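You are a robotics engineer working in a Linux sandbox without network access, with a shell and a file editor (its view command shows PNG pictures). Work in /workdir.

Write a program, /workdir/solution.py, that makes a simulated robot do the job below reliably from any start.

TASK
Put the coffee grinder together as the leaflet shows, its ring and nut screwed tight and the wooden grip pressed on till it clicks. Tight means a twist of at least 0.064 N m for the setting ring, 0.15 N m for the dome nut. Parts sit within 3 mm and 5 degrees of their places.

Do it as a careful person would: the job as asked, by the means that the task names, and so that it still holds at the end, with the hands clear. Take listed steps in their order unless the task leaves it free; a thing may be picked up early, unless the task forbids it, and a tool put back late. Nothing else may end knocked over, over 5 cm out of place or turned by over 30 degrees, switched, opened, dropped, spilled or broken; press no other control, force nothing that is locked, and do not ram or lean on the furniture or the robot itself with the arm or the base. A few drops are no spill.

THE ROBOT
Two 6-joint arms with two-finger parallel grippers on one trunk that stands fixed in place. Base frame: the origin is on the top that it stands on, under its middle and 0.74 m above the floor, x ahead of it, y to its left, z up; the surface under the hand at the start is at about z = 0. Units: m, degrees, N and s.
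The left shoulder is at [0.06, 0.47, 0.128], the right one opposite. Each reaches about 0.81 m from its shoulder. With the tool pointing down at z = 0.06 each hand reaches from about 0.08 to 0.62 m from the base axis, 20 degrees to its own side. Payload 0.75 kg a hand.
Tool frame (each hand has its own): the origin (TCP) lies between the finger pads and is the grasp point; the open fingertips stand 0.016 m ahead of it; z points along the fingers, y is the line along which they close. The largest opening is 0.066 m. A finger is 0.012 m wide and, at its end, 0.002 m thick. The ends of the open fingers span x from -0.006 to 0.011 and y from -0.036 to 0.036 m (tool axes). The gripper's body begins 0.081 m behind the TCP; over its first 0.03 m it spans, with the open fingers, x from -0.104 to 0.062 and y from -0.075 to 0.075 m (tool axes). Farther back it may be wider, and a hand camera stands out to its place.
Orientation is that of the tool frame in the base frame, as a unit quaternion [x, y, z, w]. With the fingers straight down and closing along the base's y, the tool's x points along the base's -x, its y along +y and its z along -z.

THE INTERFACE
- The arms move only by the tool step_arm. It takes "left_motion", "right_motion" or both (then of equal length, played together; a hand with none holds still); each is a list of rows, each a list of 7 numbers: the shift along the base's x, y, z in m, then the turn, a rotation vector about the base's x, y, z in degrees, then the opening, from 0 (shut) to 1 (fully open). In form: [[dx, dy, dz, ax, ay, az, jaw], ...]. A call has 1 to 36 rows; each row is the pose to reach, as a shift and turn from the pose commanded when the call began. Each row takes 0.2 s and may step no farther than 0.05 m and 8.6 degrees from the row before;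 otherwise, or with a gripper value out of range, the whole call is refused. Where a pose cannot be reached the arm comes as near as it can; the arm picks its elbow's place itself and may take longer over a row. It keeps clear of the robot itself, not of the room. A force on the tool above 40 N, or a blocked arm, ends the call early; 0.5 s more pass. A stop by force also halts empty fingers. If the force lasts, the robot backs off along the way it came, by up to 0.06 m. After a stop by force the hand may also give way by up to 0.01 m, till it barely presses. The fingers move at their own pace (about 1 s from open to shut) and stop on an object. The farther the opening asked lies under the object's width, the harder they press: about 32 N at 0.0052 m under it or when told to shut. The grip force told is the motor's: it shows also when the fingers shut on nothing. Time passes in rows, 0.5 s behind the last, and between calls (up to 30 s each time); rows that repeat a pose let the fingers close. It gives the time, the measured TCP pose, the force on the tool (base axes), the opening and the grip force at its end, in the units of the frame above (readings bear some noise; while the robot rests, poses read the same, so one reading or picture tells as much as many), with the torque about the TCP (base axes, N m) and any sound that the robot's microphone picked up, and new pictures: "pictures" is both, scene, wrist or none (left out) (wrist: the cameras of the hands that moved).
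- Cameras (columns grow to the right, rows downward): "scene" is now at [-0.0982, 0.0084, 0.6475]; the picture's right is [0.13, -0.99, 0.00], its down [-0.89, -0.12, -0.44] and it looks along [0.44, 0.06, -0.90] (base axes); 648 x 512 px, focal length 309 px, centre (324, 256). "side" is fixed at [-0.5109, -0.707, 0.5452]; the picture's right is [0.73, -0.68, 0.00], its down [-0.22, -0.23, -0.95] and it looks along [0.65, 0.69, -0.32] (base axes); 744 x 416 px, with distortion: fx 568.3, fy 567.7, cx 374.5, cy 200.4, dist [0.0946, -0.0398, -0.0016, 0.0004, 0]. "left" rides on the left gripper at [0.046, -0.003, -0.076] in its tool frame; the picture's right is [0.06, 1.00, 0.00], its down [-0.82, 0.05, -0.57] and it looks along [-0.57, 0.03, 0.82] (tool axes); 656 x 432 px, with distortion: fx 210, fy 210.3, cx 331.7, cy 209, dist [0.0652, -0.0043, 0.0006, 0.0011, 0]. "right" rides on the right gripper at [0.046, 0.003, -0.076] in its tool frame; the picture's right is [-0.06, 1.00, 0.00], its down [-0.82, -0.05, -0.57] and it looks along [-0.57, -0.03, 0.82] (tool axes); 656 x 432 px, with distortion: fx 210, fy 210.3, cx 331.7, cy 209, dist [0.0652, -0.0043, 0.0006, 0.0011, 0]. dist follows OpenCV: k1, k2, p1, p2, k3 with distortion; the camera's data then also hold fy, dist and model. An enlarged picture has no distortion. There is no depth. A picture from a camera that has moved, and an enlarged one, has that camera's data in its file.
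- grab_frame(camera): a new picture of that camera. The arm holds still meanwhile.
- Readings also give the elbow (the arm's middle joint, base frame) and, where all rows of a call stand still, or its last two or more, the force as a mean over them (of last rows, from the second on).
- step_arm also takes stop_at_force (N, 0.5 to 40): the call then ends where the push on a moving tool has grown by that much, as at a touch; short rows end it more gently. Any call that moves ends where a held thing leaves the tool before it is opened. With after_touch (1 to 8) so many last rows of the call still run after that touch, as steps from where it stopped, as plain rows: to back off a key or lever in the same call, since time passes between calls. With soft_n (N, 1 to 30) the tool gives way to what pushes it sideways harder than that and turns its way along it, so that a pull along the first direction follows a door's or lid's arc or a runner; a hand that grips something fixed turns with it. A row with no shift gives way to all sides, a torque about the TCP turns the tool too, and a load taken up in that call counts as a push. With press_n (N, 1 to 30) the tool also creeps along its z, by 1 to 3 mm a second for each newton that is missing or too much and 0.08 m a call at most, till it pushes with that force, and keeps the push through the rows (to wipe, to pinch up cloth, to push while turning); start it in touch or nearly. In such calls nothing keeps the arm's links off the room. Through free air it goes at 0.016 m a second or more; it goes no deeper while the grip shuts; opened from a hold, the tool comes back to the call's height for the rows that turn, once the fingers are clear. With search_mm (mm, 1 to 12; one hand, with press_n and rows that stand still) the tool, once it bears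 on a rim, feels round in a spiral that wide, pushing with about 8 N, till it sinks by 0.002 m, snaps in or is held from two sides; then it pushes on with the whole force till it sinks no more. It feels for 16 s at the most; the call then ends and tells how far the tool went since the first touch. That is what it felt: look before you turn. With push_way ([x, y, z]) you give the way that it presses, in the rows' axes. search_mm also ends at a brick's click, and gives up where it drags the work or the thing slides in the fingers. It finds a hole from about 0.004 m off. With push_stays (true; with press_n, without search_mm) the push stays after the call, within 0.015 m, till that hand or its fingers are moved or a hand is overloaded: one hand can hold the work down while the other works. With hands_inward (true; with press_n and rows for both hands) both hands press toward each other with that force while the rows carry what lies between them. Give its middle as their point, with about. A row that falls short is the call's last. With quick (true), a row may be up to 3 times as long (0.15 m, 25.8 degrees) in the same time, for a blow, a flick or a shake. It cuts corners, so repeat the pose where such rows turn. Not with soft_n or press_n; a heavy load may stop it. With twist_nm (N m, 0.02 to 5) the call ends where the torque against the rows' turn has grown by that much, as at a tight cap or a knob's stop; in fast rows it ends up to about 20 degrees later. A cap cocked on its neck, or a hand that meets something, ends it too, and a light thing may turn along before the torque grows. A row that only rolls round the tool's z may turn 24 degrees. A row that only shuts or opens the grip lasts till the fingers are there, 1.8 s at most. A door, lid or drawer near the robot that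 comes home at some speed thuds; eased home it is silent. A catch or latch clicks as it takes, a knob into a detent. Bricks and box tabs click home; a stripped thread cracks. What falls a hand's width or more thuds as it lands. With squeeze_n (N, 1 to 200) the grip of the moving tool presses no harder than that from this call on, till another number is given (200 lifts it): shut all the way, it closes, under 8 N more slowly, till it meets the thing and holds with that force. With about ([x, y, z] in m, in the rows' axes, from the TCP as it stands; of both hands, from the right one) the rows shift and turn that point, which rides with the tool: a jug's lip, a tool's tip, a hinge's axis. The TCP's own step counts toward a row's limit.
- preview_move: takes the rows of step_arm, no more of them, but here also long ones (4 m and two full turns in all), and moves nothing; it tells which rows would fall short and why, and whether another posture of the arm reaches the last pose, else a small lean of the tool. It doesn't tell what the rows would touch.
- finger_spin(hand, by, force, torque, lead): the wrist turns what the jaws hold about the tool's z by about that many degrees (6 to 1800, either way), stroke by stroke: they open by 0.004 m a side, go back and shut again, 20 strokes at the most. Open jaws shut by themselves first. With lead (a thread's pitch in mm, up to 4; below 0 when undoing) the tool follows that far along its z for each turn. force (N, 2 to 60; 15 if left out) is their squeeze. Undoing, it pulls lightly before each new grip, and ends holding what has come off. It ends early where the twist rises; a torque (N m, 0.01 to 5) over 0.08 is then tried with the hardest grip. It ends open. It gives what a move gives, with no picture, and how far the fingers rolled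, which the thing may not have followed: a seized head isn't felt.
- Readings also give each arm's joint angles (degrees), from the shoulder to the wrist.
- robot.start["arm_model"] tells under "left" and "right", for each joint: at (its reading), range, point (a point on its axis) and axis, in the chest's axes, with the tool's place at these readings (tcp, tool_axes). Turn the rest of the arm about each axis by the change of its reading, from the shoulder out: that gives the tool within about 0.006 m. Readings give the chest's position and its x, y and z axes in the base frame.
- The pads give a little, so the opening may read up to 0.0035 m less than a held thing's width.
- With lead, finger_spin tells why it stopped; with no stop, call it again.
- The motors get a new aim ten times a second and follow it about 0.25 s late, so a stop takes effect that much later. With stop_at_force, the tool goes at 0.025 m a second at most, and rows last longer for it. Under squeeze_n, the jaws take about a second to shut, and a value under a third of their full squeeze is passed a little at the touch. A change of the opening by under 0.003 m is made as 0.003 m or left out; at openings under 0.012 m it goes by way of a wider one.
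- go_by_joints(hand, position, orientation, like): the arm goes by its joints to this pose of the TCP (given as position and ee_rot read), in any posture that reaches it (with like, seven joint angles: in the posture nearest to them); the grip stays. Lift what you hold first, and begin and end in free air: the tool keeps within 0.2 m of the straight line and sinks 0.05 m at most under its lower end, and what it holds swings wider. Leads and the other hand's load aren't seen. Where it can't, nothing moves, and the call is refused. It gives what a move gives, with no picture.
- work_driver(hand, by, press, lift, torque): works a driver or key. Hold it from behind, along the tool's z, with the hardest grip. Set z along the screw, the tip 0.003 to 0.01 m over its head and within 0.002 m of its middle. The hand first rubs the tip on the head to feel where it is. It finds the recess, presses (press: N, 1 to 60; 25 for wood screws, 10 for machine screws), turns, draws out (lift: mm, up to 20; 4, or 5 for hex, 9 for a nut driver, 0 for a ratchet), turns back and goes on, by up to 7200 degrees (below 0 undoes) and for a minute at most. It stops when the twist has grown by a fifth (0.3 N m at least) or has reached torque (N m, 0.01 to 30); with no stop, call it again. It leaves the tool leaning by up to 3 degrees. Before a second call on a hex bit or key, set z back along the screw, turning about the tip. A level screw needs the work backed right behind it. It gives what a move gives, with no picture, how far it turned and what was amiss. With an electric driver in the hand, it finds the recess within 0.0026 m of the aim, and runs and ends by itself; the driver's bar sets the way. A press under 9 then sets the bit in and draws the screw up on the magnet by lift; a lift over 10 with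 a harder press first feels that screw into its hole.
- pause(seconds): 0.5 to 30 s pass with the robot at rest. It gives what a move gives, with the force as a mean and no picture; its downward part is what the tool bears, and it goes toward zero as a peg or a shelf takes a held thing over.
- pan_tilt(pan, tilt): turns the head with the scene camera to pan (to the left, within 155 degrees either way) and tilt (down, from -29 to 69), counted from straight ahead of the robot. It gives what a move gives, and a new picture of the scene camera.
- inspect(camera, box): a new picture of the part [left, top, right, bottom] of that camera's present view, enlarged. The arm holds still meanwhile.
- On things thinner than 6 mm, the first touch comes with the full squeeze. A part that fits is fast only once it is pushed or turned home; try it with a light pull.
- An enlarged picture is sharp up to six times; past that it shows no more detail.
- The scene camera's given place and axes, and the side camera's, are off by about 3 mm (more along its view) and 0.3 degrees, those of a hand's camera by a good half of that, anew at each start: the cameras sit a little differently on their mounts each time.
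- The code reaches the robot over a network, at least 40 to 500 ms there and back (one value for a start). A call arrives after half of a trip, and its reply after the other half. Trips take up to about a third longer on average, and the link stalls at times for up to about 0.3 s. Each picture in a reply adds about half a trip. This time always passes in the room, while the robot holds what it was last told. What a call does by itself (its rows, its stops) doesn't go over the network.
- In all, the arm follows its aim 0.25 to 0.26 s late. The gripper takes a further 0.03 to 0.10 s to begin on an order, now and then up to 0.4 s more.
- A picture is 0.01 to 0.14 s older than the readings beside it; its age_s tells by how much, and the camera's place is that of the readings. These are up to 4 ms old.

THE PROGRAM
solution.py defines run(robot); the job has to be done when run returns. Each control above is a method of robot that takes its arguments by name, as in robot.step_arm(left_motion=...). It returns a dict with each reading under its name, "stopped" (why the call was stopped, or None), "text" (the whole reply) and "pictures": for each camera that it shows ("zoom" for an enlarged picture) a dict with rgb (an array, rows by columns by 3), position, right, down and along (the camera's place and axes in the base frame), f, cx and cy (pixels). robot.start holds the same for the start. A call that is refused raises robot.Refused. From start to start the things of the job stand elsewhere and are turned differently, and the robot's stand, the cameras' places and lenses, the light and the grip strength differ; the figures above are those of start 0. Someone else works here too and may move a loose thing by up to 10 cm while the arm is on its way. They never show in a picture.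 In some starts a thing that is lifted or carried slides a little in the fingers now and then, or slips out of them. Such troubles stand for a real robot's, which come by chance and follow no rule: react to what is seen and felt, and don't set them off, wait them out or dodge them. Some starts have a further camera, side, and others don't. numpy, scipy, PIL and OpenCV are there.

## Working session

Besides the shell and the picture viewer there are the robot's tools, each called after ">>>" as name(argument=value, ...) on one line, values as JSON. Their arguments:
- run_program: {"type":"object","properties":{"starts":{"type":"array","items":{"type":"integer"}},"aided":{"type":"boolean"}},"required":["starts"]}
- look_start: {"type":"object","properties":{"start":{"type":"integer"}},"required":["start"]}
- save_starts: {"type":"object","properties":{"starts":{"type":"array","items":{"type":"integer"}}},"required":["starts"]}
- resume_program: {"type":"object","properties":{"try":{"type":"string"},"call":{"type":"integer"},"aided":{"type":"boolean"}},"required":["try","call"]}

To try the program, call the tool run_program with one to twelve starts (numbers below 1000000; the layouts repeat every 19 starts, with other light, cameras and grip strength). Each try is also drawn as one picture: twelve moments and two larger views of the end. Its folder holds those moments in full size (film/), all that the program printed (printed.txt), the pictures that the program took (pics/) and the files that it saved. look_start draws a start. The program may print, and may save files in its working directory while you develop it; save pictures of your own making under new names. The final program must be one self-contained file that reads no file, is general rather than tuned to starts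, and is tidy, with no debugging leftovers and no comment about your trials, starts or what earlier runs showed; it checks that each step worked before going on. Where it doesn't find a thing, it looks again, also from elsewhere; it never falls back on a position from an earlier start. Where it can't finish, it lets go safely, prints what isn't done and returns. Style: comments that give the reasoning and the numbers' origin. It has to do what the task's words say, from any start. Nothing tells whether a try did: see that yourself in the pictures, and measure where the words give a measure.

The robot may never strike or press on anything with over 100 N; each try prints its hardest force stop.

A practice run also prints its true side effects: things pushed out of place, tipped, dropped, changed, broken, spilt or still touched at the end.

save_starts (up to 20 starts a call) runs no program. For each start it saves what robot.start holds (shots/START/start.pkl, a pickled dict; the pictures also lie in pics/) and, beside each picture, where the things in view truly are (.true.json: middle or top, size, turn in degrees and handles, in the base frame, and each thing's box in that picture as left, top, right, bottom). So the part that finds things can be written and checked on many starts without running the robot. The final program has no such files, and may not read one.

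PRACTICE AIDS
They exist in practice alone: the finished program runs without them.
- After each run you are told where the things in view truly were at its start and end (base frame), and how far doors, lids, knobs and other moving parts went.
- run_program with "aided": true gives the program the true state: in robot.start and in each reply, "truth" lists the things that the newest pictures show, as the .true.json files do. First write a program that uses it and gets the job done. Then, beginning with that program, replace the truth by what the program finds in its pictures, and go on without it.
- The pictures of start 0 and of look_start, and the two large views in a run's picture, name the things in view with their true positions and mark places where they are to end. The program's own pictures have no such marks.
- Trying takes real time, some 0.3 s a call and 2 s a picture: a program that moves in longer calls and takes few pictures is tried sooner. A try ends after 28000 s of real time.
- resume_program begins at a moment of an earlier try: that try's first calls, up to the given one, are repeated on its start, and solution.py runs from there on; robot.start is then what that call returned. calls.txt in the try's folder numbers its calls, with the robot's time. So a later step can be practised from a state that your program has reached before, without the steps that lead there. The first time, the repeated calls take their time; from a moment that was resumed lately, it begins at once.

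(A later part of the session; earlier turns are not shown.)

```bash
cd /workdir/dev; cat src/40_belief.py src/50_arm.py
```

```text
# ---------------------------------------------------------------------------------------------
# What is known, and how well
# ---------------------------------------------------------------------------------------------

class Noting(dict):
    """Values that note which of them are read."""

    def __init__(self, values):
        super().__init__(values)
        self.read = set()

    def __getitem__(self, key):
        self.read.add(key)
        return super().__getitem__(key)


class Belief:
    """An extended Kalman filter over named poses and six-vectors. The parts, the cameras' mounts and
    the arms' errors are all in it, so each picture of a part also calibrates the arm that took it."""

    def __init__(self):
        self.values, self.slots, self.cov = {}, {}, np.zeros((0, 0))

    def put(self, key, value, cov):
        if key not in self.slots:
            self.slots[key] = slice(len(self.cov), len(self.cov) + 6)
            self.cov = np.pad(self.cov, (0, 6))
        slot = self.slots[key]
        self.values[key] = value
        self.cov[slot, :] = self.cov[:, slot] = 0
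        self.cov[slot, slot] = cov

    def loosen(self, key, cov, pivot=(0, 0, 0)):
        """Adds doubt to a pose; its turns are about a point of the thing itself."""
        lever = np.eye(6)
        lever[:3, 3:] = np.cross(np.eye(3), self.values[key][:3, :3] @ pivot)
        self.cov[self.slots[key], self.slots[key]] += lever @ cov @ lever.T

    @staticmethod
    def moved(value, step):
        return nudged(value, step) if value.ndim == 2 else value + step

    def linear(self, function):
        """The pose that the function makes of the values, and how it changes with them."""
        values = Noting(self.values)
        frame, slope = function(values), np.zeros((6, len(self.cov)))
        for key in values.read:
            steps = [function({**self.values, key: self.moved(self.values[key], step)}) for step in np.eye(6) * 1e-4]
            slope[:, self.slots[key]] = np.transpose([gap(frame, step) for step in steps]) / 1e-4
        return frame, slope

    def expect(self, function):
        frame, slope = self.linear(function)
        return frame, slope @ self.cov @ slope.T

    def derive(self, key, function):
        """Replaces a pose by a function of the values, as when a part changes hands."""
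        frame, slope = self.linear(function)
        slot, shared = self.slots[key], slope @ self.cov
        self.values[key] = frame
        self.cov[slot, :], self.cov[:, slot] = shared, shared.T
        self.cov[slot, slot] = shared @ slope.T

    def learn(self, function, seen, told, pull=np.zeros(6), slop=np.zeros((6, 6))):
        """Takes in that the function's pose is near the one seen, with the inverse covariance told.
        The pull is the likelihood's gradient there, and the slop what the function leaves out."""
        before, change = self.values, np.zeros(len(self.cov))
        for _ in range(3):
            frame, slope = self.linear(function)
            gain = self.cov @ slope.T @ np.linalg.inv(np.eye(6) + told @ (slope @ self.cov @ slope.T + slop))
            change = gain @ (told @ (gap(frame, seen) + slope @ change) + pull)
            self.values = {key: self.moved(value, change[self.slots[key]]) for key, value in before.items()}
        self.cov = self.cov - gain @ told @ slope @ self.cov
        self.cov = (self.cov + self.cov.T) / 2
# ---------------------------------------------------------------------------------------------
# The arms
# ---------------------------------------------------------------------------------------------

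# Link lengths (m) and joint ranges from the arm model. The ranges are cut by a few degrees,
# since the aims lead the joints. The robot's guard lets a shoulder swing from -65 to 77 degrees only.
UPPER_ARM, FOREARM, HAND = np.array([0.06, 0, 0.3]), 0.3, 0.1997
LOWEST, HIGHEST = rad([-64, -45, 27, -170, 8, -162]), rad([76.3, 66, 172, 170, 120, 162])
FOLDED = rad([-14.5, 89.3, 0, 105.2])  # the middle joints when the hand is high and near its shoulder
WIDEST = 0.066
CHANCE = np.random.default_rng(0)
GRIP_POINT = np.array([0.0025, 0, 0.0145])  # in the tool frame, just behind the middle of the fingertips
CAMERA_PLACE = {'left': (0.0465, -0.0028, -0.0761), 'right': (0.0464, 0.0028, -0.0761)}


class Trouble(Exception):
    """A step didn't go as planned. Its patience is how often the same trouble is worth another try."""
    patience = 3


class Missing(Trouble):
    """A thing isn't seen from anywhere."""
    patience = 1


def hand_at(point, facing, lean=0.0):
    """The tool's pose with the fingertips at a point, pointing down but leaning the way it faces.
    The hand's camera is at its back and looks that way."""
    axes = rz(facing) @ ry(np.pi - lean)
    return pose(point - axes @ GRIP_POINT, axes)


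@functools.cache
def hand_balls(opening):
    """The hand as balls (x, y, z, radius) in the tool frame."""
    balls = []
    for z in (16, 10, 2, -8, -20, -34, -48, -62, -76):
        corners = finger_section(z, opening)
        for x, y, _ in np.r_[corners, (corners[::2] + corners[1::2]) / 2]:
            balls += [(x, y, z, 0.04 * (16 - z)), (x, -y, z, 0.04 * (16 - z))]
    balls += [(x, y, -96, 20) for x in (-20, 20) for y in range(-63, 64, 21)]  # the rail
    balls += [(x, y, -100, 24) for x in (-85, -60, -35) for y in (-10, 10)] + [(-75, 0, -135, 30)]  # the bracket
    balls += [(46, 0, -84, 23)] + [(0, 0, z, 42) for z in (-130, -165, -200)]  # the camera and the wrist
    return np.array(balls) * MM


class Arm:
    """One arm. Its joints are read with errors of several degrees, which the belief learns; poses here are true ones."""

    def __init__(self, cell, name):
        self.cell, self.name, self.side = cell, name, -1 if name == 'left' else 1
        self.shoulder = np.array([0.06, -0.47 * self.side, 0.128])
        self.command, self.command_known = self.reading(), False
        self.opening, self.load, self.calibrated = WIDEST, None, False
        self.trim, self.trim_doubt = np.zeros((6, 2)), np.tile(np.diag(rad([0.15, 0.1]) ** 2), (6, 1, 1))
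        camera = Picture(cell.robot.start['pictures'][name]).pose
        self.mount = pose(CAMERA_PLACE[name], (inv(self.reading()) @ camera)[:3, :3])
        self.picture_offsets = [gap(camera @ inv(self.mount), self.reading())]
        cell.belief.put(name + ' joints', np.zeros(6), np.diag(rad([0.5, 0.5, 0.5, 2.5, 3, 2.5]) ** 2))
        cell.belief.put(name + ' base', np.eye(4), spread([9, 9, 4], 0.05))
        cell.belief.put(name + ' camera', self.mount, spread(1.7, 0.2))

    def __repr__(self):
        return self.name + ' hand'

    # Kinematics

    def links(self, q):
        """The elbow's place and the tool's pose."""
        heading = rz(self.side * q[0])
        elbow = self.shoulder + heading @ ry(q[1]) @ UPPER_ARM
        forearm = heading @ ry(q[1] + q[2])
        axes = forearm @ rz(self.side * q[3]) @ ry(q[4]) @ rz(self.side * q[5])
        return elbow, pose(elbow + FOREARM * forearm[:, 2] + HAND * axes[:, 2], axes)

    def solve(self, frame):
        """The joint angles for a pose, with the elbow up. Out of reach the arm is stretched."""
        wrist = frame[:3, 3] - HAND * frame[:3, 2] - self.shoulder
        upper, crook = norm(UPPER_ARM), np.arctan2(UPPER_ARM[0], UPPER_ARM[2])
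        bend = np.arccos(np.clip((wrist @ wrist - upper ** 2 - FOREARM ** 2) / (2 * upper * FOREARM), -1, 1))
        rise = np.arctan2(norm(wrist[:2]), wrist[2]) - np.arctan2(FOREARM * np.sin(bend), upper + FOREARM * np.cos(bend))
        rest = (rz(bearing(wrist)) @ ry(rise + bend)).T @ frame[:3, :3]
        return np.array([self.side * bearing(wrist), rise - crook, bend + crook, self.side * bearing(rest[:2, 2]),
                         np.arccos(np.clip(rest[2, 2], -1, 1)), self.side * np.arctan2(rest[2, 1], -rest[2, 0])])

    def reading(self):
        now = self.cell.readings
        return pose(now[self.name + '_position'], Rotation.from_quat(now[self.name + '_ee_rot']).as_matrix())

    def joints(self):
        return self.solve(self.reading())

    def width(self):
        return self.cell.readings[self.name + '_grip_width']

    def tool(self, q=None, values=None):
        values = self.cell.belief.values if values is None else values
        q = self.joints() if q is None else q
        return values[self.name + ' base'] @ self.links(q + values[self.name + ' joints'])[1]

    def joints_for(self, frame):
        values = self.cell.belief.values
        return self.solve(inv(values[self.name + ' base']) @ frame) - values[self.name + ' joints']

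    def reaches(self, frame):
        q = self.joints_for(frame)
        return bool(np.all((q > LOWEST) & (q < HIGHEST)))

    def balls(self, q, opening, load=None):
        """The forearm, the hand and what it holds (a part and its pose in the hand) as balls in the room."""
        balls = hand_balls(round(opening, 3))
        if load:
            balls = np.r_[balls, np.column_stack([apply(load[1], load[0].hull), np.zeros(len(load[0].hull))])]
        tool, elbow = self.tool(q), self.links(q)[0]
        forearm = np.linspace(apply(tool, (0, 0, -HAND)), elbow, 7)[1:]
        return np.r_[np.column_stack([apply(tool, balls[:, :3]), balls[:, 3]]), np.column_stack([forearm, np.full(6, 0.032)])]

    def carried(self):
        return (self.load, self.cell.belief.values[self.load]) if self.load else None

    # Motion

    def lag(self, q, ways):
        """How far each joint comes to rest from its aim after moving up (1), down (-1) or not at all.
        Sag and friction grow with the weight on the shoulder and the elbow; the trim is learned on the way."""
        out = 0.06 * np.cos(q[1]) + 0.3 * np.sin(q[1]) + 0.3 * np.sin(q[1] + q[2])
        fore = 0.3 * np.sin(q[1] + q[2])
        sag = rad([0, 0.33 + 1.95 * out, 1.3 * fore, 0, 0, 0])
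        friction = rad([0.18, 0.17 + 1.95 * out, 0.12 + 1.1 * fore, 0.17, 0.28, 0.25])
        return sag + self.trim[:, 0] - ways * (friction + self.trim[:, 1])

    def send(self, frames, **options):
        """Commands the poses in turn. Tells whether the arm went through them all."""
        dense = [self.command]
        for frame in frames:
            start, step = dense[-1], gap(dense[-1], frame)
            count = int(max(norm(step[:3]) / 0.048, norm(step[3:]) / rad(8.4))) + 1
            dense += [nudged(start, step * (k + 1) / count) for k in range(count)]
        for first in range(1, len(dense), 21):  # less than half a turn in one call
            chunk = dense[first:first + 21]
            steps = [gap(self.command, frame) for frame in chunk]
            rows = [[*step[:3].tolist(), *deg(step[3:]).tolist(), float(self.opening / WIDEST)] for step in steps]
            reply = self.cell.call('step_arm', **{self.name + '_motion': rows}, **options)
            self.command = chunk[-1]
            if self.load and self.width() < self.load.width_at(inv(self.carried()[1])) / 3:
                self.command, self.command_known, part = self.reading(), False, self.load
                self.cell.lose(part)
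                raise Trouble(f'the {part} has slipped out of the fingers')
            if reply['stopped'] or 'out of reach' in reply['text']:
                self.command, self.command_known = self.reading(), False
                return False
            if 'press_n' in options:
                self.command, self.command_known = self.reading(), False
        return True

    def follow(self, path, free=True, **options):
        """Takes the joints along a path, each aim leading its joint by the lag. At the end the aims
        go to where the joints carry no friction, or they would creep on."""
        start = at = self.joints()
        ways, aims = np.zeros(6), []
        for q in path:
            moves = np.abs(q - at) > rad(0.05)
            ways, at = np.where(moves, np.sign(q - at), ways), np.where(moves, q, at)
            aims.append(at - self.lag(at, ways))
        aims += [aims[-1]] * 2 + [at - self.lag(at, 0)]
        done = self.send([self.links(q)[1] for q in aims], **options)
        self.trim_doubt += np.diag(rad([0.02, 0.015]) ** 2) * (1 + 30 * np.abs(at - start)[1:3].sum())
        if done and free:
            # A Kalman step for each joint that was to move; every move also ends 0.12 degrees off at random.
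            slope = np.column_stack([np.abs(ways), -ways])
            shared = np.einsum('jab,jb->ja', self.trim_doubt, slope)
            gain = shared / (np.sum(shared * slope, axis=1, keepdims=True) + rad(0.12) ** 2)
            self.trim += gain * np.clip(self.joints() - at, -rad(0.8), rad(0.8))[:, None]
            self.trim_doubt -= gain[:, :, None] * shared[:, None]
        return done

    def line(self, frame, speed=0.1, **options):
        """Goes straight to a pose."""
        start = self.tool()
        step = gap(start, frame)
        count = int(max(norm(step[:3]) / (0.2 * speed), norm(step[3:]) / rad(6))) + 1
        path = [self.joints_for(nudged(start, step * (k + 1) / count)) for k in range(count)]
        beyond = np.maximum(LOWEST - path, path - HIGHEST) > rad([0.7, 3, 4, 3, 4, 3])
        if beyond.any() or np.abs(np.diff([self.joints()] + path, axis=0)).max() > rad(40):
            raise Trouble(f'the {self} cannot go straight there')
        return self.follow(path, **options)

    def miss(self, frame, point=GRIP_POINT):
        """How far a point of the tool is from where it would be at the given pose."""
        return apply(self.tool(), point) - apply(frame, point)

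    def settle(self, frame, within, point=GRIP_POINT, height=1.5 * MM, tries=6):
        """Every move ends about half a millimetre off at random, so it is repeated till it is good."""
        for _ in range(tries):
            miss = self.miss(frame, point)
            if norm(miss[:2]) < within and abs(miss[2]) < height and norm(gap(self.tool(), frame)[3:]) < rad(0.8):
                return True
            if not self.line(frame):
                raise Trouble(f'the {self} met something')
        return False

    def grip(self, opening, squeeze=200):
        self.opening = float(np.clip(opening, 0, WIDEST))
        self.send([self.command] * 2, squeeze_n=squeeze)
        self.trim_doubt[1:3, 0, 0] += rad(0.15) ** 2  # the load may change

    def roll(self):
        return self.side * self.joints()[5]

    def turn(self, angle, **options):
        """Rolls the last joint alone, so that the hand stays where it is."""
        count = int(abs(angle) / rad(7)) + 1
        return self.send([self.command @ pose(axes=rz(each)) for each in np.linspace(0, angle, count + 1)[1:]] + [self.command @ pose(axes=rz(angle))], **options)

    def bears(self):
        """The upward force on the tool."""
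        return self.cell.readings[self.name + '_contact_force'][2]

    def twist(self):
        """The torque against a clockwise turn, as the motors tell it."""
        return -np.dot(self.cell.readings[self.name + '_wrist_torque'], self.reading()[:3, 2])

    def resume(self):
        """After a stop the commanded pose isn't known well; a move by joints sets it anew."""
        if not self.command_known:
            q = self.joints()
            frame = self.links(q - self.lag(q, 0))[1]
            like = deg(np.insert(q, 2, 0)).tolist()
            try:
                self.cell.call('go_by_joints', hand=self.name, position=frame[:3, 3].tolist(),
                               orientation=Rotation.from_matrix(frame[:3, :3]).as_quat().tolist(), like=like)
                self.command, self.command_known = frame, True
            except self.cell.robot.Refused:
                pass

    # Finding a way

    def room(self, path):
        """The least distance to anything at each of the joint angles."""
        opening = max(self.width(), self.opening)
        return self.cell.distance(np.array([self.balls(q, opening, self.carried()) for q in path]), (self,))

    def raised(self, q, height, bow):
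        """Joint angles that lift the tool to a height, drawn in as far as that takes. It rises
        straight (0), or in a bow toward the shoulder (1) or away from the grinder (2)."""
        frame, corners = self.tool(q), [q]
        inward = unit((self.shoulder - frame[:3, 3]) * (1, 1, 0))
        if bow:
            frame = shifted(frame, 0.05 * (inward if bow == 1 else unit((frame - self.cell.frame_of(BODY))[:3, 3] * (1, 1, 0))))
        rise = max(height - frame[2, 3], 0)
        for up in np.linspace(0, rise, int(np.ceil(rise / 0.075)) + 1)[1:]:
            frames = (shifted(frame, UP * up + inward * back) for back in np.arange(0, 0.3, 0.03))
            corners += [self.joints_for(each) for each in itertools.islice(filter(self.reaches, frames), 1)]
        return corners

    def between(self, corners):
        """Joint angles along the corners, in steps that fit a row."""
        path = []
        for a, b in zip(corners, corners[1:]):
            marks = [self.links(q)[1] for q in np.linspace(a, b, 7)]
            steps = np.array([gap(*pair) for pair in zip(marks, marks[1:])])
            count = int(6 * max(norm(steps[:, :3], axis=1).max() / 0.042, norm(steps[:, 3:], axis=1).max() / rad(8))) + 1
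            path += list(np.linspace(a, b, count + 1)[1:]) if np.abs(a - b).max() > 1e-6 else []
        return path or [corners[-1]]

    def detour(self, start, goal, spare):
        """Grows a tree of free moves from either end, toward postures picked by chance, till the two meet."""
        trees = [[start]], [[goal]]
        for _ in range(300):
            aim = np.clip(start + CHANCE.random() * (goal - start) + CHANCE.normal(0, rad(25), 6), LOWEST, HIGHEST)
            arrived = []
            for tree in trees:
                branch = min(tree, key=lambda corners: norm((corners[-1] - aim) * (3, 3, 2, 1, 1, 0.5)))
                path = self.between([branch[-1], aim])
                free = int(np.cumprod(spare(branch[-1], path) > -3 * MM).sum())
                tree += [branch + [path[free - 1]]] * bool(free)
                arrived += [tree[-1]] * (free == len(path))
            if len(arrived) == 2:
                return self.between(arrived[0] + arrived[1][-2::-1])
        raise Trouble(f'the {self} finds no free way')

    def way_to(self, goal):
        """The lowest way that keeps 25 mm from everything, or else the widest. Near its ends it may be as tight as they are."""
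        def spare(first, path):
            checks = [q for pair in zip([first] + path, path) for q in np.linspace(*pair, 3)[1:]]
            passed = np.array([self.tool(q)[:3, 3] for q in checks])
            needed = np.min([room - 3 * MM + 0.08 * norm(passed - place, axis=1) for room, place in ends], axis=0)
            return (self.room(checks) - np.minimum(needed, 0.025)).reshape(-1, 2).min(axis=1)

        start, options = self.joints(), []
        ends = [(self.room([q])[0], self.tool(q)[:3, 3]) for q in (start, goal)]
        ways = itertools.product(range(2 + (BODY in self.cell.carriers)), (0, *np.arange(0.1, 0.4, 0.04)), range(3))
        if self.load:  # it is carried low, so that it doesn't fall far should it slip
            ways = sorted(ways, key=lambda way: 0.03 * way[0] + max(way[1], 0.3 * (way[2] == 2)))
        for bow, height, route in ways:
            up, down = self.raised(start, height, bow), self.raised(goal, height, bow)[::-1]
            far, near = sorted((up[-1], down[0]), key=lambda q: -q[1])
            # Straight across, or swinging round at the shorter reach, or folded up as when parked.
            across = [[], [np.r_[far[0], near[1:]]], [np.r_[q[0], FOLDED, q[5]] for q in (up[-1], down[0])]][route]
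            path = self.between(up + across + down)
            options.append((spare(start, path).min(), path))
            if options[-1][0] >= 0:
                break
        least, path = max(options, key=lambda option: option[0])
        return path if least > -0.012 or self.room(path).min() > 0.005 else self.detour(start, goal, spare)

    def travel(self, frame, opening=None):
        """Goes to a pose through free air."""
        if not self.reaches(frame):
            raise Trouble(f'the {self} does not reach there')
        self.resume()
        if opening is not None and not self.load:
            self.opening = min(opening, WIDEST)
        path = self.way_to(self.joints_for(frame))
        before = path[-2] if len(path) > 1 else self.joints()
        if not self.follow(path[:-1] + [before + (path[-1] - before) * share for share in (0.6, 0.9, 1)]):
            raise Trouble(f'the {self} was stopped on its way')

    def park(self):
        """Swings the hand out to its own side, where it hides nothing from the head."""
        frame = self.tool(np.r_[rad(-50), FOLDED, 0])
        if norm(self.miss(frame)) > 0.05:
            self.travel(frame)
```

```bash
cd /workdir/dev; cat src/60_cell.py; cat hooks.py y1.py
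```

```text
# ---------------------------------------------------------------------------------------------
# The table, and looking at it
# ---------------------------------------------------------------------------------------------

# The robot's own bulk: the head's mast, which leans back, and the foot of each arm.
ROBOT_BLOCKS = np.array([post(54, 0, 35), post(40, 35, 80), post(26, 80, 200, x=-15), post(28, 200, 330, x=-45)]
                        + [b for y in (470, -470) for b in (post(100, 0, 20, 60, y), post(72, 20, 175, 60, y), block(-140, 0, y - 55, y + 55, 0, 75))])
# The robot's guard keeps a hand farther from the arms' feet than their bulk does (mapped with preview_move).
GUARDED = np.array([b for y in (470, -470) for b in (post(120, 0, 60, 60, y), post(104, 60, 93, 60, y))])
TABLE = 'table'


def block_distance(points, blocks):
    """From points to the nearest of the blocks; negative inside."""
    beyond = np.abs(points[..., None, :] - blocks[:, :3]) - blocks[:, 3:6]
    flat = beyond[..., :2] + blocks[:, 6:]
    flat = norm(np.maximum(flat, 0), axis=-1) + np.minimum(flat.max(axis=-1), 0) - blocks[:, 6]
    return (np.hypot(np.maximum(flat, 0), np.maximum(beyond[..., 2], 0)) + np.minimum(np.maximum(flat, beyond[..., 2]), 0)).min(axis=-1)


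class Cell:
    """The robot with what it knows of its table."""

    def __init__(self, robot):
        self.robot, self.readings, self.belief = robot, robot.start, Belief()
        self.belief.put('scene camera', np.eye(4), spread([2, 2, 4], 0.3))
        self.lenses = {name: {key: value for key, value in data.items() if key != 'rgb'} | {'size': np.array(data['rgb'].shape[1::-1])}
                       for name, data in robot.start['pictures'].items()}
        self.head = Picture(robot.start['pictures']['scene']).pose
        self.left, self.right = self.arms = Arm(self, 'left'), Arm(self, 'right')
        self.carriers = {}  # for each part that has been found: the arm or part that its pose is counted from, or None
        self.lost = {*PARTS, BOARD}
        self.upset = {}  # for each part that went astray, and so may have fallen over: its last pose
        self.clutter = np.zeros((0, 7))
        self.failed = []  # grasps that went wrong, as (part, arm, the tool's axes on the part)
        self.snaps, self.fresh = 0, True

    def call(self, name, **arguments):
        reply = getattr(self.robot, name)(**arguments)
        self.snaps += 'snap' in reply['text']
        self.fresh = 'left_position' in reply
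        if self.fresh:
            self.readings = reply
        return reply

    # Where things are

    def frame_of(self, thing, values=None, joints=None):
        """The pose of a part, of an arm's tool or, for None, of the room."""
        values = self.belief.values if values is None else values
        if thing is None:
            return np.eye(4)
        if thing in self.arms:
            return thing.tool((joints or {}).get(thing), values)
        return self.frame_of(self.carriers[thing], values, joints) @ values[thing]

    def note(self, part, frame, doubt):
        self.carriers[part] = None
        self.lost.discard(part)
        self.belief.put(part, frame, 0)
        self.belief.loosen(part, doubt, part.shape.middle)

    def lose(self, part):
        self.hand_over(part, None, spread(3, 3))
        self.lost.add(part)
        self.upset[part] = self.frame_of(part)

    def things(self):
        return [part for part, carrier in self.carriers.items() if part not in self.lost and carrier not in self.lost]

    def mounted(self):
        return [part for part in PARTS if self.carriers.get(part) is BODY]

    def hand_over(self, part, carrier, doubt):
        """From now on the part rides with the carrier. The doubt, in the room's axes, is what the change adds."""
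        joints = {arm: arm.joints() for arm in self.arms}
        self.belief.derive(part, lambda values: inv(self.frame_of(carrier, values, joints)) @ self.frame_of(part, values, joints))
        self.carriers[part] = carrier
        both = np.kron(np.eye(2), self.frame_of(carrier)[:3, :3])
        self.belief.loosen(part, both.T @ doubt @ both, part.hold)
        for arm in self.arms:
            arm.load = next((held for held, by in self.carriers.items() if by is arm), None)

    def presume(self, part, frame, shift, turn):
        """Takes in that the part is near a pose on its carrier, within so many mm (where it is held) and degrees."""
        self.belief.learn(lambda values: values[part] @ pose(part.hold), frame @ pose(part.hold), np.linalg.inv(spread(shift, turn)))

    @contextlib.contextmanager
    def supposing(self, part, frame):
        """For planning as if a loose part stood elsewhere."""
        real = self.belief.values
        self.belief.values = {**real, part: frame}
        try:
            yield
        finally:
            self.belief.values = real

    def distance(self, balls, without):
        """For each set of balls the least distance to the table, the things on it and the robot."""
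        points, radii = balls[..., :3], balls[..., 3]
        low, high = points.min(axis=(0, 1)) - 0.08, points.max(axis=(0, 1)) + 0.08
        near = np.all((self.clutter[:, :3] + self.clutter[:, 3:6] > low) & (self.clutter[:, :3] - self.clutter[:, 3:6] < high), axis=1)
        least = block_distance(points, np.r_[ROBOT_BLOCKS, GUARDED, self.clutter[near]])
        if TABLE not in without:
            least = np.minimum(least, points[..., 2])
        for part in self.things():
            frame, carrier = self.frame_of(part), self.carriers[part]
            middle = apply(frame, part.shape.middle)
            if part not in without and not (carrier in self.arms and carrier in without) and norm(middle - np.clip(middle, low, high)) < part.shape.reach:
                least = np.minimum(least, block_distance(apply(inv(frame), points), part.blocks))
        for other in self.arms:
            if other not in without:
                theirs = other.balls(other.joints(), other.width())
                theirs = theirs[np.all((theirs[:, :3] > low) & (theirs[:, :3] < high), axis=1)][::-1][:120]
                if len(theirs):
                    least = np.minimum(least, (norm(points[..., None, :] - theirs[:, :3], axis=-1) - theirs[:, 3]).min(axis=-1))
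        return (least - radii).min(axis=-1)

    # Looking

    def eye(self, arm, picture=None):
        """A camera's true pose as a function of the belief's values: the head's, or that on an arm."""
        if arm is None:
            given = picture.pose if picture else self.head
            return lambda values: given @ values['scene camera']
        q = self.joints_at(arm, picture)[arm]
        return lambda values: arm.tool(q, values) @ values[arm.name + ' camera']

    def joints_at(self, arm, picture):
        """Both arms' joints when a picture was taken. A hand's camera tells its arm's pose more finely than the readings do."""
        joints = {each: each.joints() for each in self.arms}
        if arm and picture:
            joints[arm] = arm.solve(nudged(picture.pose @ inv(arm.mount), np.median(arm.picture_offsets, axis=0)))
        return joints

    def picture(self, arm, points=None, margin=0.0):
        """A picture, enlarged to the given points of the room if there are any. None if they are out of view."""
        name = arm.name if arm else 'scene'
        fresh = self.fresh
        if points is None:
            data = self.call('grab_frame', camera=name)['pictures'][name]
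        else:
            lens, seen = self.lenses[name], apply(inv(self.eye(arm)(self.belief.values)), points)
            if seen[:, 2].min() < 0.01:
                return None
            flat = seen[:, :2] / seen[:, 2:]
            flat = flat * (1 + lens.get('dist', [0])[0] * np.sum(flat ** 2, axis=1, keepdims=True))
            pixels = flat * lens['f'] + (lens['cx'], lens['cy'])
            spare = margin * lens['f'] / seen[:, 2].mean() + 2
            low, high = np.maximum(pixels.min(axis=0) - spare, 0), np.minimum(pixels.max(axis=0) + spare, lens['size'])
            if np.any(high - low < 6):
                return None
            half = lens['size'] / 2 * max(1 / 6, np.max((high - low) / lens['size']))
            middle = np.clip((low + high) / 2, half, lens['size'] - half)
            data = self.call('inspect', camera=name, box=np.round(np.r_[middle - half, middle + half]).astype(int).tolist())['pictures']['zoom']
        picture = Picture(data)
        if arm and fresh:
            arm.picture_offsets.append(gap(picture.pose @ inv(arm.mount), arm.reading()))
        return picture

    def in_front(self, part, eye, joints):
        """What may hide the part, with its pose in the camera's frame."""
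        back, others = inv(eye), []
        things = [(other.shape, self.frame_of(other, None, joints)) for other in self.things() if other is not part]
        things += [(fingers(round(arm.width(), 4)), self.frame_of(arm, None, joints)) for arm in self.arms]
        middle = apply(back @ self.frame_of(part, None, joints), part.shape.middle)
        for shape, frame in things:
            theirs = apply(back @ frame, shape.middle)
            along = np.clip(theirs @ unit(middle), 0, norm(middle) + part.shape.reach)
            if norm(theirs - along * unit(middle)) < shape.reach + part.shape.reach * along / norm(middle):
                others.append((shape, back @ frame))
        return others

    def fit(self, arm, picture, part, least=0.45):
        """Fits a part in a picture, as far from its expected pose as the doubt allows. Gives the share of
        its outline that was found and the fitted pose, and learns from the fit if the share is at least as given."""
        eye, joints = self.eye(arm, picture), self.joints_at(arm, picture)

        def view(values):
            return inv(eye(values)) @ self.frame_of(part, values, joints)

        expected, doubt = self.belief.expect(view)
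        if picture.f[0] / norm(apply(expected, part.shape.middle)) > 7 / MM:  # finer than the shapes are known
            picture = picture.shrunk(2)
        slop = spread(0.03, 0.03) if self.carriers[part] is arm else spread(0.2, 0.1)
        doubt = doubt + slop
        others = self.in_front(part, eye(self.belief.values), joints)
        ray, axis = unit(expected[:3, 3]), expected[:3, 2]
        depth = np.sqrt(ray @ doubt[:3, :3] @ ray)
        aside = np.sqrt(max(np.trace(doubt[:3, :3]) - depth ** 2, 0) / 2)
        turn = np.sqrt(axis @ doubt[3:, 3:] @ axis)
        tilt = np.sqrt(max(np.trace(doubt[3:, 3:]) - turn ** 2, 0) / 2)
        slack = np.clip(3 * (aside + max(tilt, turn * bool(part.repeats)) * part.shape.reach), 0.7 * MM, 1.2 * MM + 0.05 * part.shape.reach)
        starts = [expected]
        if aside > 0.4 * MM:
            depths = steps_within(2.5 * depth, 0.05 * norm(expected[:3, 3]))
            turns = steps_within(min(2.5 * turn, np.pi / part.repeats), min(rad(12), 3 * MM / norm(part.shape.size[:2] / 2))) if part.repeats else [0]
            guesses = [shifted(expected @ pose(axes=rz(angle)), ray * further) for further in depths for angle in turns]
            starts += [frame for _, frame in search(picture, part.shape, guesses, 3.5 * aside + MM, others)]
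        fits = []
        for start in starts:
            frame, score, told = refine([picture], part.shape, start, expected, doubt, others, slack)
            step = gap(expected, frame)
            surprise = step @ np.linalg.solve(doubt, step)
            fits.append((score - max(surprise - 12, 0) / 100, frame, told, np.linalg.solve(doubt, step), surprise))
        score, frame, told, pull, surprise = max(fits, key=lambda item: item[0])
        self.last_fit = (arm, picture, part, frame, expected, others, score, surprise, aside)
        if score >= least:
            self.belief.learn(view, frame, told, pull, slop)
        return score, eye(self.belief.values) @ frame

    def look(self, arm, part, least=0.45):
        """Takes an enlarged picture of a part and fits it there. Tells whether it was seen."""
        _, doubt = self.belief.expect(lambda values: inv(self.eye(arm)(values)) @ self.frame_of(part, values))
        picture = self.picture(arm, apply(self.frame_of(part), part.hull), 3 * np.sqrt(np.linalg.eigvalsh(doubt[:3, :3])[-1]) + 3 * MM)
        return picture is not None and self.fit(arm, picture, part, least)[0] >= least

    def in_sight(self, arm, picture, part):
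        """How many points of a part's outline a picture should show, and what share of the outline that is."""
        eye = self.eye(arm, picture)(self.belief.values)
        outline = Outline(picture, part.shape, inv(eye) @ self.frame_of(part), self.in_front(part, eye, None), most=10 ** 6)
        return len(outline.points), len(outline.points) / max(outline.whole, 1)

    def learn_mount(self, arm):
        """The fingers show where a hand's camera sits."""
        shape = fingers(arm.width(), 45)
        picture = self.picture(arm, apply(arm.tool(), shape.corners[shape.corners[:, 2] > 0]), 0.012)

        def view(values):
            return inv(values[arm.name + ' camera'])

        expected, doubt = self.belief.expect(view)
        starts = [expected] + [frame for _, frame in search(picture, shape, [expected], 6 * MM)]
        frame, score, told = max((refine([picture], shape, start, expected, doubt, slack=3 * MM) for start in starts), key=lambda fit: fit[1])
        self.last_fit = (arm, picture, Part('fingers', [slab(0, 1, 0, 1, 0, 1)], []), frame, expected, (), score, 0, 0)
        self.last_fit[2].shape = shape
        if score > 0.5:
            self.belief.learn(view, frame, told, np.linalg.solve(doubt, gap(expected, frame)), spread(0.2, 0.05))


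def steps_within(limit, step):
    count = int(limit / step + 0.5)
    return np.arange(-count, count + 1) * step
# ---- development hooks ----
import pickle, time, os, base64, zlib, traceback
np.set_printoptions(precision=2, suppress=True, linewidth=200)
DEV = dict(n=0, log=[], truth={}, calls=0, cell=None, t0=time.time())
def log(*a):
    c = DEV['cell']
    DEV['log'].append(f"[{DEV['calls']}|{c.readings['t'] if c else 0:.0f}] " + ' '.join(str(x) for x in a))
    with open('log.txt', 'a') as f: f.write(DEV['log'][-1] + '\n')
_call = Cell.call
def call(self, name, **k):
    DEV['cell'] = self
    r = _call(self, name, **k); DEV['calls'] += 1
    for t in r.get('truth') or []: DEV['truth'][t['name']] = dict(t, at=DEV['calls'])
    extra = [l for l in r['text'].split('\n') if not l.startswith(('t:', 'left_', 'right_', 'chest', 'head pan', 'left joints allow', 'right joints allow', 'truth')) and 'times; it has' not in l and 'stops so far' not in l and l.strip()]
    if name in ('grab_frame', 'pan_tilt'): extra = []
    if extra or r.get('stopped'): log('  >>', name, r.get('stopped'), ' | '.join(l for l in extra if l != r.get('stopped'))[:400])
    return r
Cell.call = call
def overlay(self, tag=''):
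    arm, pic, part, frame, expected, others, score, surprise, aside = self.last_fit
    im = pic.rgb.copy()
    for fr, col in ((expected, (255, 255, 0)), (frame, (255, 0, 255))):
        o = Outline(pic, part.shape, fr, others, step=5 if col[1] else 3, most=3000)
        if len(o.points):
            for u, v in np.round(o.project(fr)[1]).astype(int): im[v, u] = col
    DEV['n'] += 1; name = f"f{DEV['calls']:04d}_{DEV['n'] % 10}_{arm.name[0] if arm else 's'}_{part.name.split()[-1]}.jpg"
    cv2.imwrite(name, im[..., ::-1], [1, 92])
    with open('fits.pkl', 'ab') as f: pickle.dump(dict(name=name, part=part.name, jpg=cv2.imencode('.jpg', pic.rgb, [1, 96])[1].tobytes(), f=pic.f, centre=pic.centre, frame=frame, score=score, held=bool(arm) and self.carriers.get(part) is arm, width=arm.width() if arm else 0,
        others=[(next((p.name for p in PARTS + [BOARD] if p.shape is sh), 'fingers'), fr) for sh, fr in others]), f)
    g = gap(expected, frame)
    log(f"  fit {arm.name if arm else 'scene'} {part.name} {score:.2f} chi {surprise:.0f} sd {aside * 1000:.1f} d {(g[:3] * 1000).round(1)} {deg(g[3:]).round(1)} {name}")
_fit = Cell.fit
def fit(self, *a, **k):
    s = _fit(self, *a, **k)
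    if k.get('least', 0) < 9 or s[0] > 0.62: overlay(self)
    return s
Cell.fit = fit
_lm = Cell.learn_mount
def learn_mount(self, arm): _lm(self, arm); overlay(self)
Cell.learn_mount = learn_mount
def true_frame(part):
    t = DEV['truth'][part.name]; T = pose(t['centre'], rz(rad(t['yaw'])))
    T[:3, 3] -= T[:3, :3] @ (part.shape.middle * [1, 1, 0]); T[2, 3] = t['foot_top_z'][0]
    return T
def tell(cell, *parts):
    for p in parts:
        f = cell.frame_of(p); t = DEV['truth'].get(p.name)
        s = f"{p.name}: believed {(f[:3, 3] * 1000).round(1)} yaw {deg(yaw_of(f)):.1f} lean {deg(lean_of(f)):.1f}"
        if t: s += f" | true({t['at']}) {(true_frame(p)[:3, 3] * 1000).round(1)} yaw {t['yaw']} tilt {t['tilt']} top {t['foot_top_z'][1]}"
        log(s)
def snap(cell, name, arm=None, part=None, margin=0.01):
    pic = cell.picture(arm) if part is None else cell.picture(arm, apply(cell.frame_of(part), part.hull), margin)
    if pic is not None: cv2.imwrite(f"s{DEV['calls']:04d}_{name}.jpg", pic.rgb[..., ::-1], [1, 92])
THINGS = lambda: {p.name: p for p in PARTS + [BOARD]}
class Pk(pickle.Pickler):
    def persistent_id(self, o):
        if isinstance(o, Part) and o.name in THINGS(): return o.name
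        if o is DEV['cell'].robot: return 'robot'
        if isinstance(o, type) and o.__name__ in globals() and globals()[o.__name__] is o and o.__module__ == Cell.__module__: return 'class ' + o.__name__
def checkpoint(cell, name, extra=None):
    keep = cell.readings; cell.readings = {k: v for k, v in keep.items() if k not in ('pictures', 'arm_model')}; cell.last_fit = None
    with open(f'ck_{name}.pkl', 'wb') as f: Pk(f).dump((cell, DEV['calls'], DEV['truth'], extra))
    cell.readings = keep; log('checkpoint', name, 'real', round(time.time() - DEV['t0']))
def restore(robot, blob):
    import io
    class Un(pickle.Unpickler):
        def persistent_load(self, i): return robot if i == 'robot' else globals()[i[6:]] if i.startswith('class ') else THINGS()[i]
    cell, DEV['calls'], DEV['truth'], extra = Un(io.BytesIO(zlib.decompress(base64.b64decode(blob)))).load()
    DEV['cell'] = cell
    if not hasattr(cell, 'upset'):
        cell.upset = {}
        for a in cell.arms: a.calibrated = True
    return cell, extra
def check_found(cell):
    DEV['quiet'] = 0
    for p in cell.things():
        t = DEV['truth'].get(p.name)
        if t and cell.carriers[p] is None:
            f, F = cell.frame_of(p), true_frame(p); dy = deg(wrap(yaw_of(f) - yaw_of(F), 2 * np.pi / p.repeats)) if p.repeats else 0
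            if norm((f - F)[:2, 3]) > 0.012 or abs(dy) > 6 or t['tilt'] > 3: tell(cell, p)
def traced(name, after=None, before=None):
    f = globals()[name]
    def g(*a, **k):
        if name != 'guess_again': log('--', name, *[x for x in a if isinstance(x, (Part, Arm))])
        if before: before(*a, **k)
        try: r = f(*a, **k)
        except Trouble as t:
            if not hasattr(t, 'told'): t.told = 1; log('TROUBLE', t)
            raise
        if after: after(r, *a, **k)
        return r
    globals()[name] = g
def brief(f): return f"{(f[:3, 3] * 1000).round(0)} yaw {deg(yaw_of(f)):.0f}"
def tool_text(f): return f"lean {deg(np.arctan2(-f[2, 0], -f[2, 2])):.0f} facing {deg(bearing(f[:3, 1])) - 90:.0f}"
traced('close_on', before=lambda cell, arm, part, grasp, held: log('   grasp', tool_text(cell.frame_of(part) @ grasp)), after=lambda r, cell, arm, part, grasp, held: tell(cell, part))
traced('look_closely', before=lambda cell, place: log('   place', (place * 1000).round(0), cell.lost)); traced('accept', before=lambda cell, arm, g: log('   accept', g.part, round(g.share, 2), round(g.evidence), 'tilt', round(deg(lean_of(g.frame)))), after=lambda r, cell, arm, g: tell(cell, g.part)); traced('guess_again', after=lambda r, cell, arm, g: log('   again', g.part, 'tilt', round(deg(lean_of(g.frame))), round(g.share, 2), '->', round(r.share, 2), in_clutter(cell, r))); traced('turn_up'); traced('calibrate'); traced('move_aside'); traced('set_down'); traced('back_off'); traced('put_down'); traced('tell_front', after=lambda r, cell: tell(cell, BODY)); traced('spin'); traced('survey', after=lambda r, cell: check_found(cell), before=lambda cell: DEV.update(quiet=1)); traced('shut_drawer'); traced('screw_down')
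traced('drag_body', after=lambda r, cell, *a: tell(cell, BODY))
traced('plan_work_place', after=lambda r, cell: log('   plan', brief(cell.frame_of(BODY)), '->', brief(r[0]), r[1], r[2]))
traced('lower', after=lambda r, cell, arm, *a, **k: log('   lowered to', round(r * 1000, 1)))
traced('put_on', after=lambda r, cell, part, *a, **k: tell(cell, part))
traced('see_crank', after=lambda r, cell, arm: tell(cell, CRANK))
traced('wind', after=lambda r, arm, tight: log('   tight' if r else '   not tight', round(deg(arm.roll()))))
_turn = Arm.turn
def turn(self, angle, **k):
    r = _turn(self, angle, **k); log(f"  turn {deg(angle):.0f} -> {deg(self.roll()):.1f} lag {deg(self.side * (self.solve(self.command)[5] - self.joints()[5])):.2f} T {self.twist():.2f} F {self.cell.readings[self.name + '_contact_force']} at {(apply(self.tool(), (0, 0, 0.0145)) * 1000).round(1)} w {self.width() * 1000:.1f} {self.cell.readings[self.name + '_grip_force']}")
    return r
Arm.turn = turn
def dev_main(robot, last=None):
    if BLOB: cell, done = restore(robot, BLOB)
    else:
        cell, done = Cell(robot), 0; DEV['cell'] = cell
        for t in robot.start.get('truth') or []: DEV['truth'][t['name']] = dict(t, at=0)
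        for arm in cell.arms: cell.learn_mount(arm)
    for k, (name, step, part) in enumerate([('survey', survey, None), ('prepare', lambda cell: None, None)] + STEPS):
        if k < done: continue
        log('=====', name); attempt(cell, step, part)
        if k == 1: calib(cell)
        if k > 1: tell(cell, *cell.mounted()[-1:])
        checkpoint(cell, '%02d' % (k + 1), k + 1)
        if name == last: break
    return cell
def calib(cell):
    for a in cell.arms:
        v = cell.belief.values; sd = np.sqrt(np.diag(cell.belief.expect(lambda x: a.tool(None, x))[1]))
        log(a.name, 'dq', deg(v[a.name + ' joints']), 'base', v[a.name + ' base'][:3, 3] * 1000, 'cam', gap(a.mount, v[a.name + ' camera'])[:3] * 1000, 'sd', sd[:3] * 1000, deg(sd[3:]), 'trim', deg(a.trim).ravel())
_follow = Arm.follow
def follow(self, path, *a, **k):
    r = _follow(self, path, *a, **k); g = gap(self.links(path[-1])[1], self.reading())
    log(f"  move {self.name[0]} n={len(path)} at {(apply(self.tool(), GRIP_POINT) * 1000).round(1)} miss {(g[:3] * 1000).round(1)} {deg(g[3:]).round(1)} F {self.cell.readings[self.name + '_contact_force']} w {self.width() * 1000:.1f}")
    return r
Arm.follow = follow
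def guarded(main):
    def run(robot):
        try: main(robot)
        except Exception as e: log(traceback.format_exc()[-1200:]); print('FAILED', repr(e)[:150])
        print('calls', DEV['calls'], 'real', round(time.time() - DEV['t0']))
    return run
_step_call = Cell.call
def call(self, name, **k):
    if name == 'step_arm' and DEV.get('drop') and any(a.load for a in self.arms):
        key = next(x for x in k if x.endswith('_motion')); rows = k[key]; arm = next(a for a in self.arms if a.name == key[:-7])
        if arm.load and len(rows) > 8:
            n = min(DEV.pop('drop'), len(rows) - 6); rows += [list(rows[-1]) for _ in range(6)]
            for r in rows[n:n + 3]: r[6] = min(1, (arm.width() + 0.008) / WIDEST)
            log('DROP', arm.load, 'at row', n, ((arm.command[:3, 3] + rows[n + 1][:3]) * 1000).round())
    return _step_call(self, name, **k)
Cell.call = call
def true_tilt(part):
    t = DEV['truth'].get(part.name); return f"{t['tilt']:.0f}@{(np.array(t['centre']) * 1000).round().astype(int).tolist()}" if t else '?'
run = guarded(dev_main)
```

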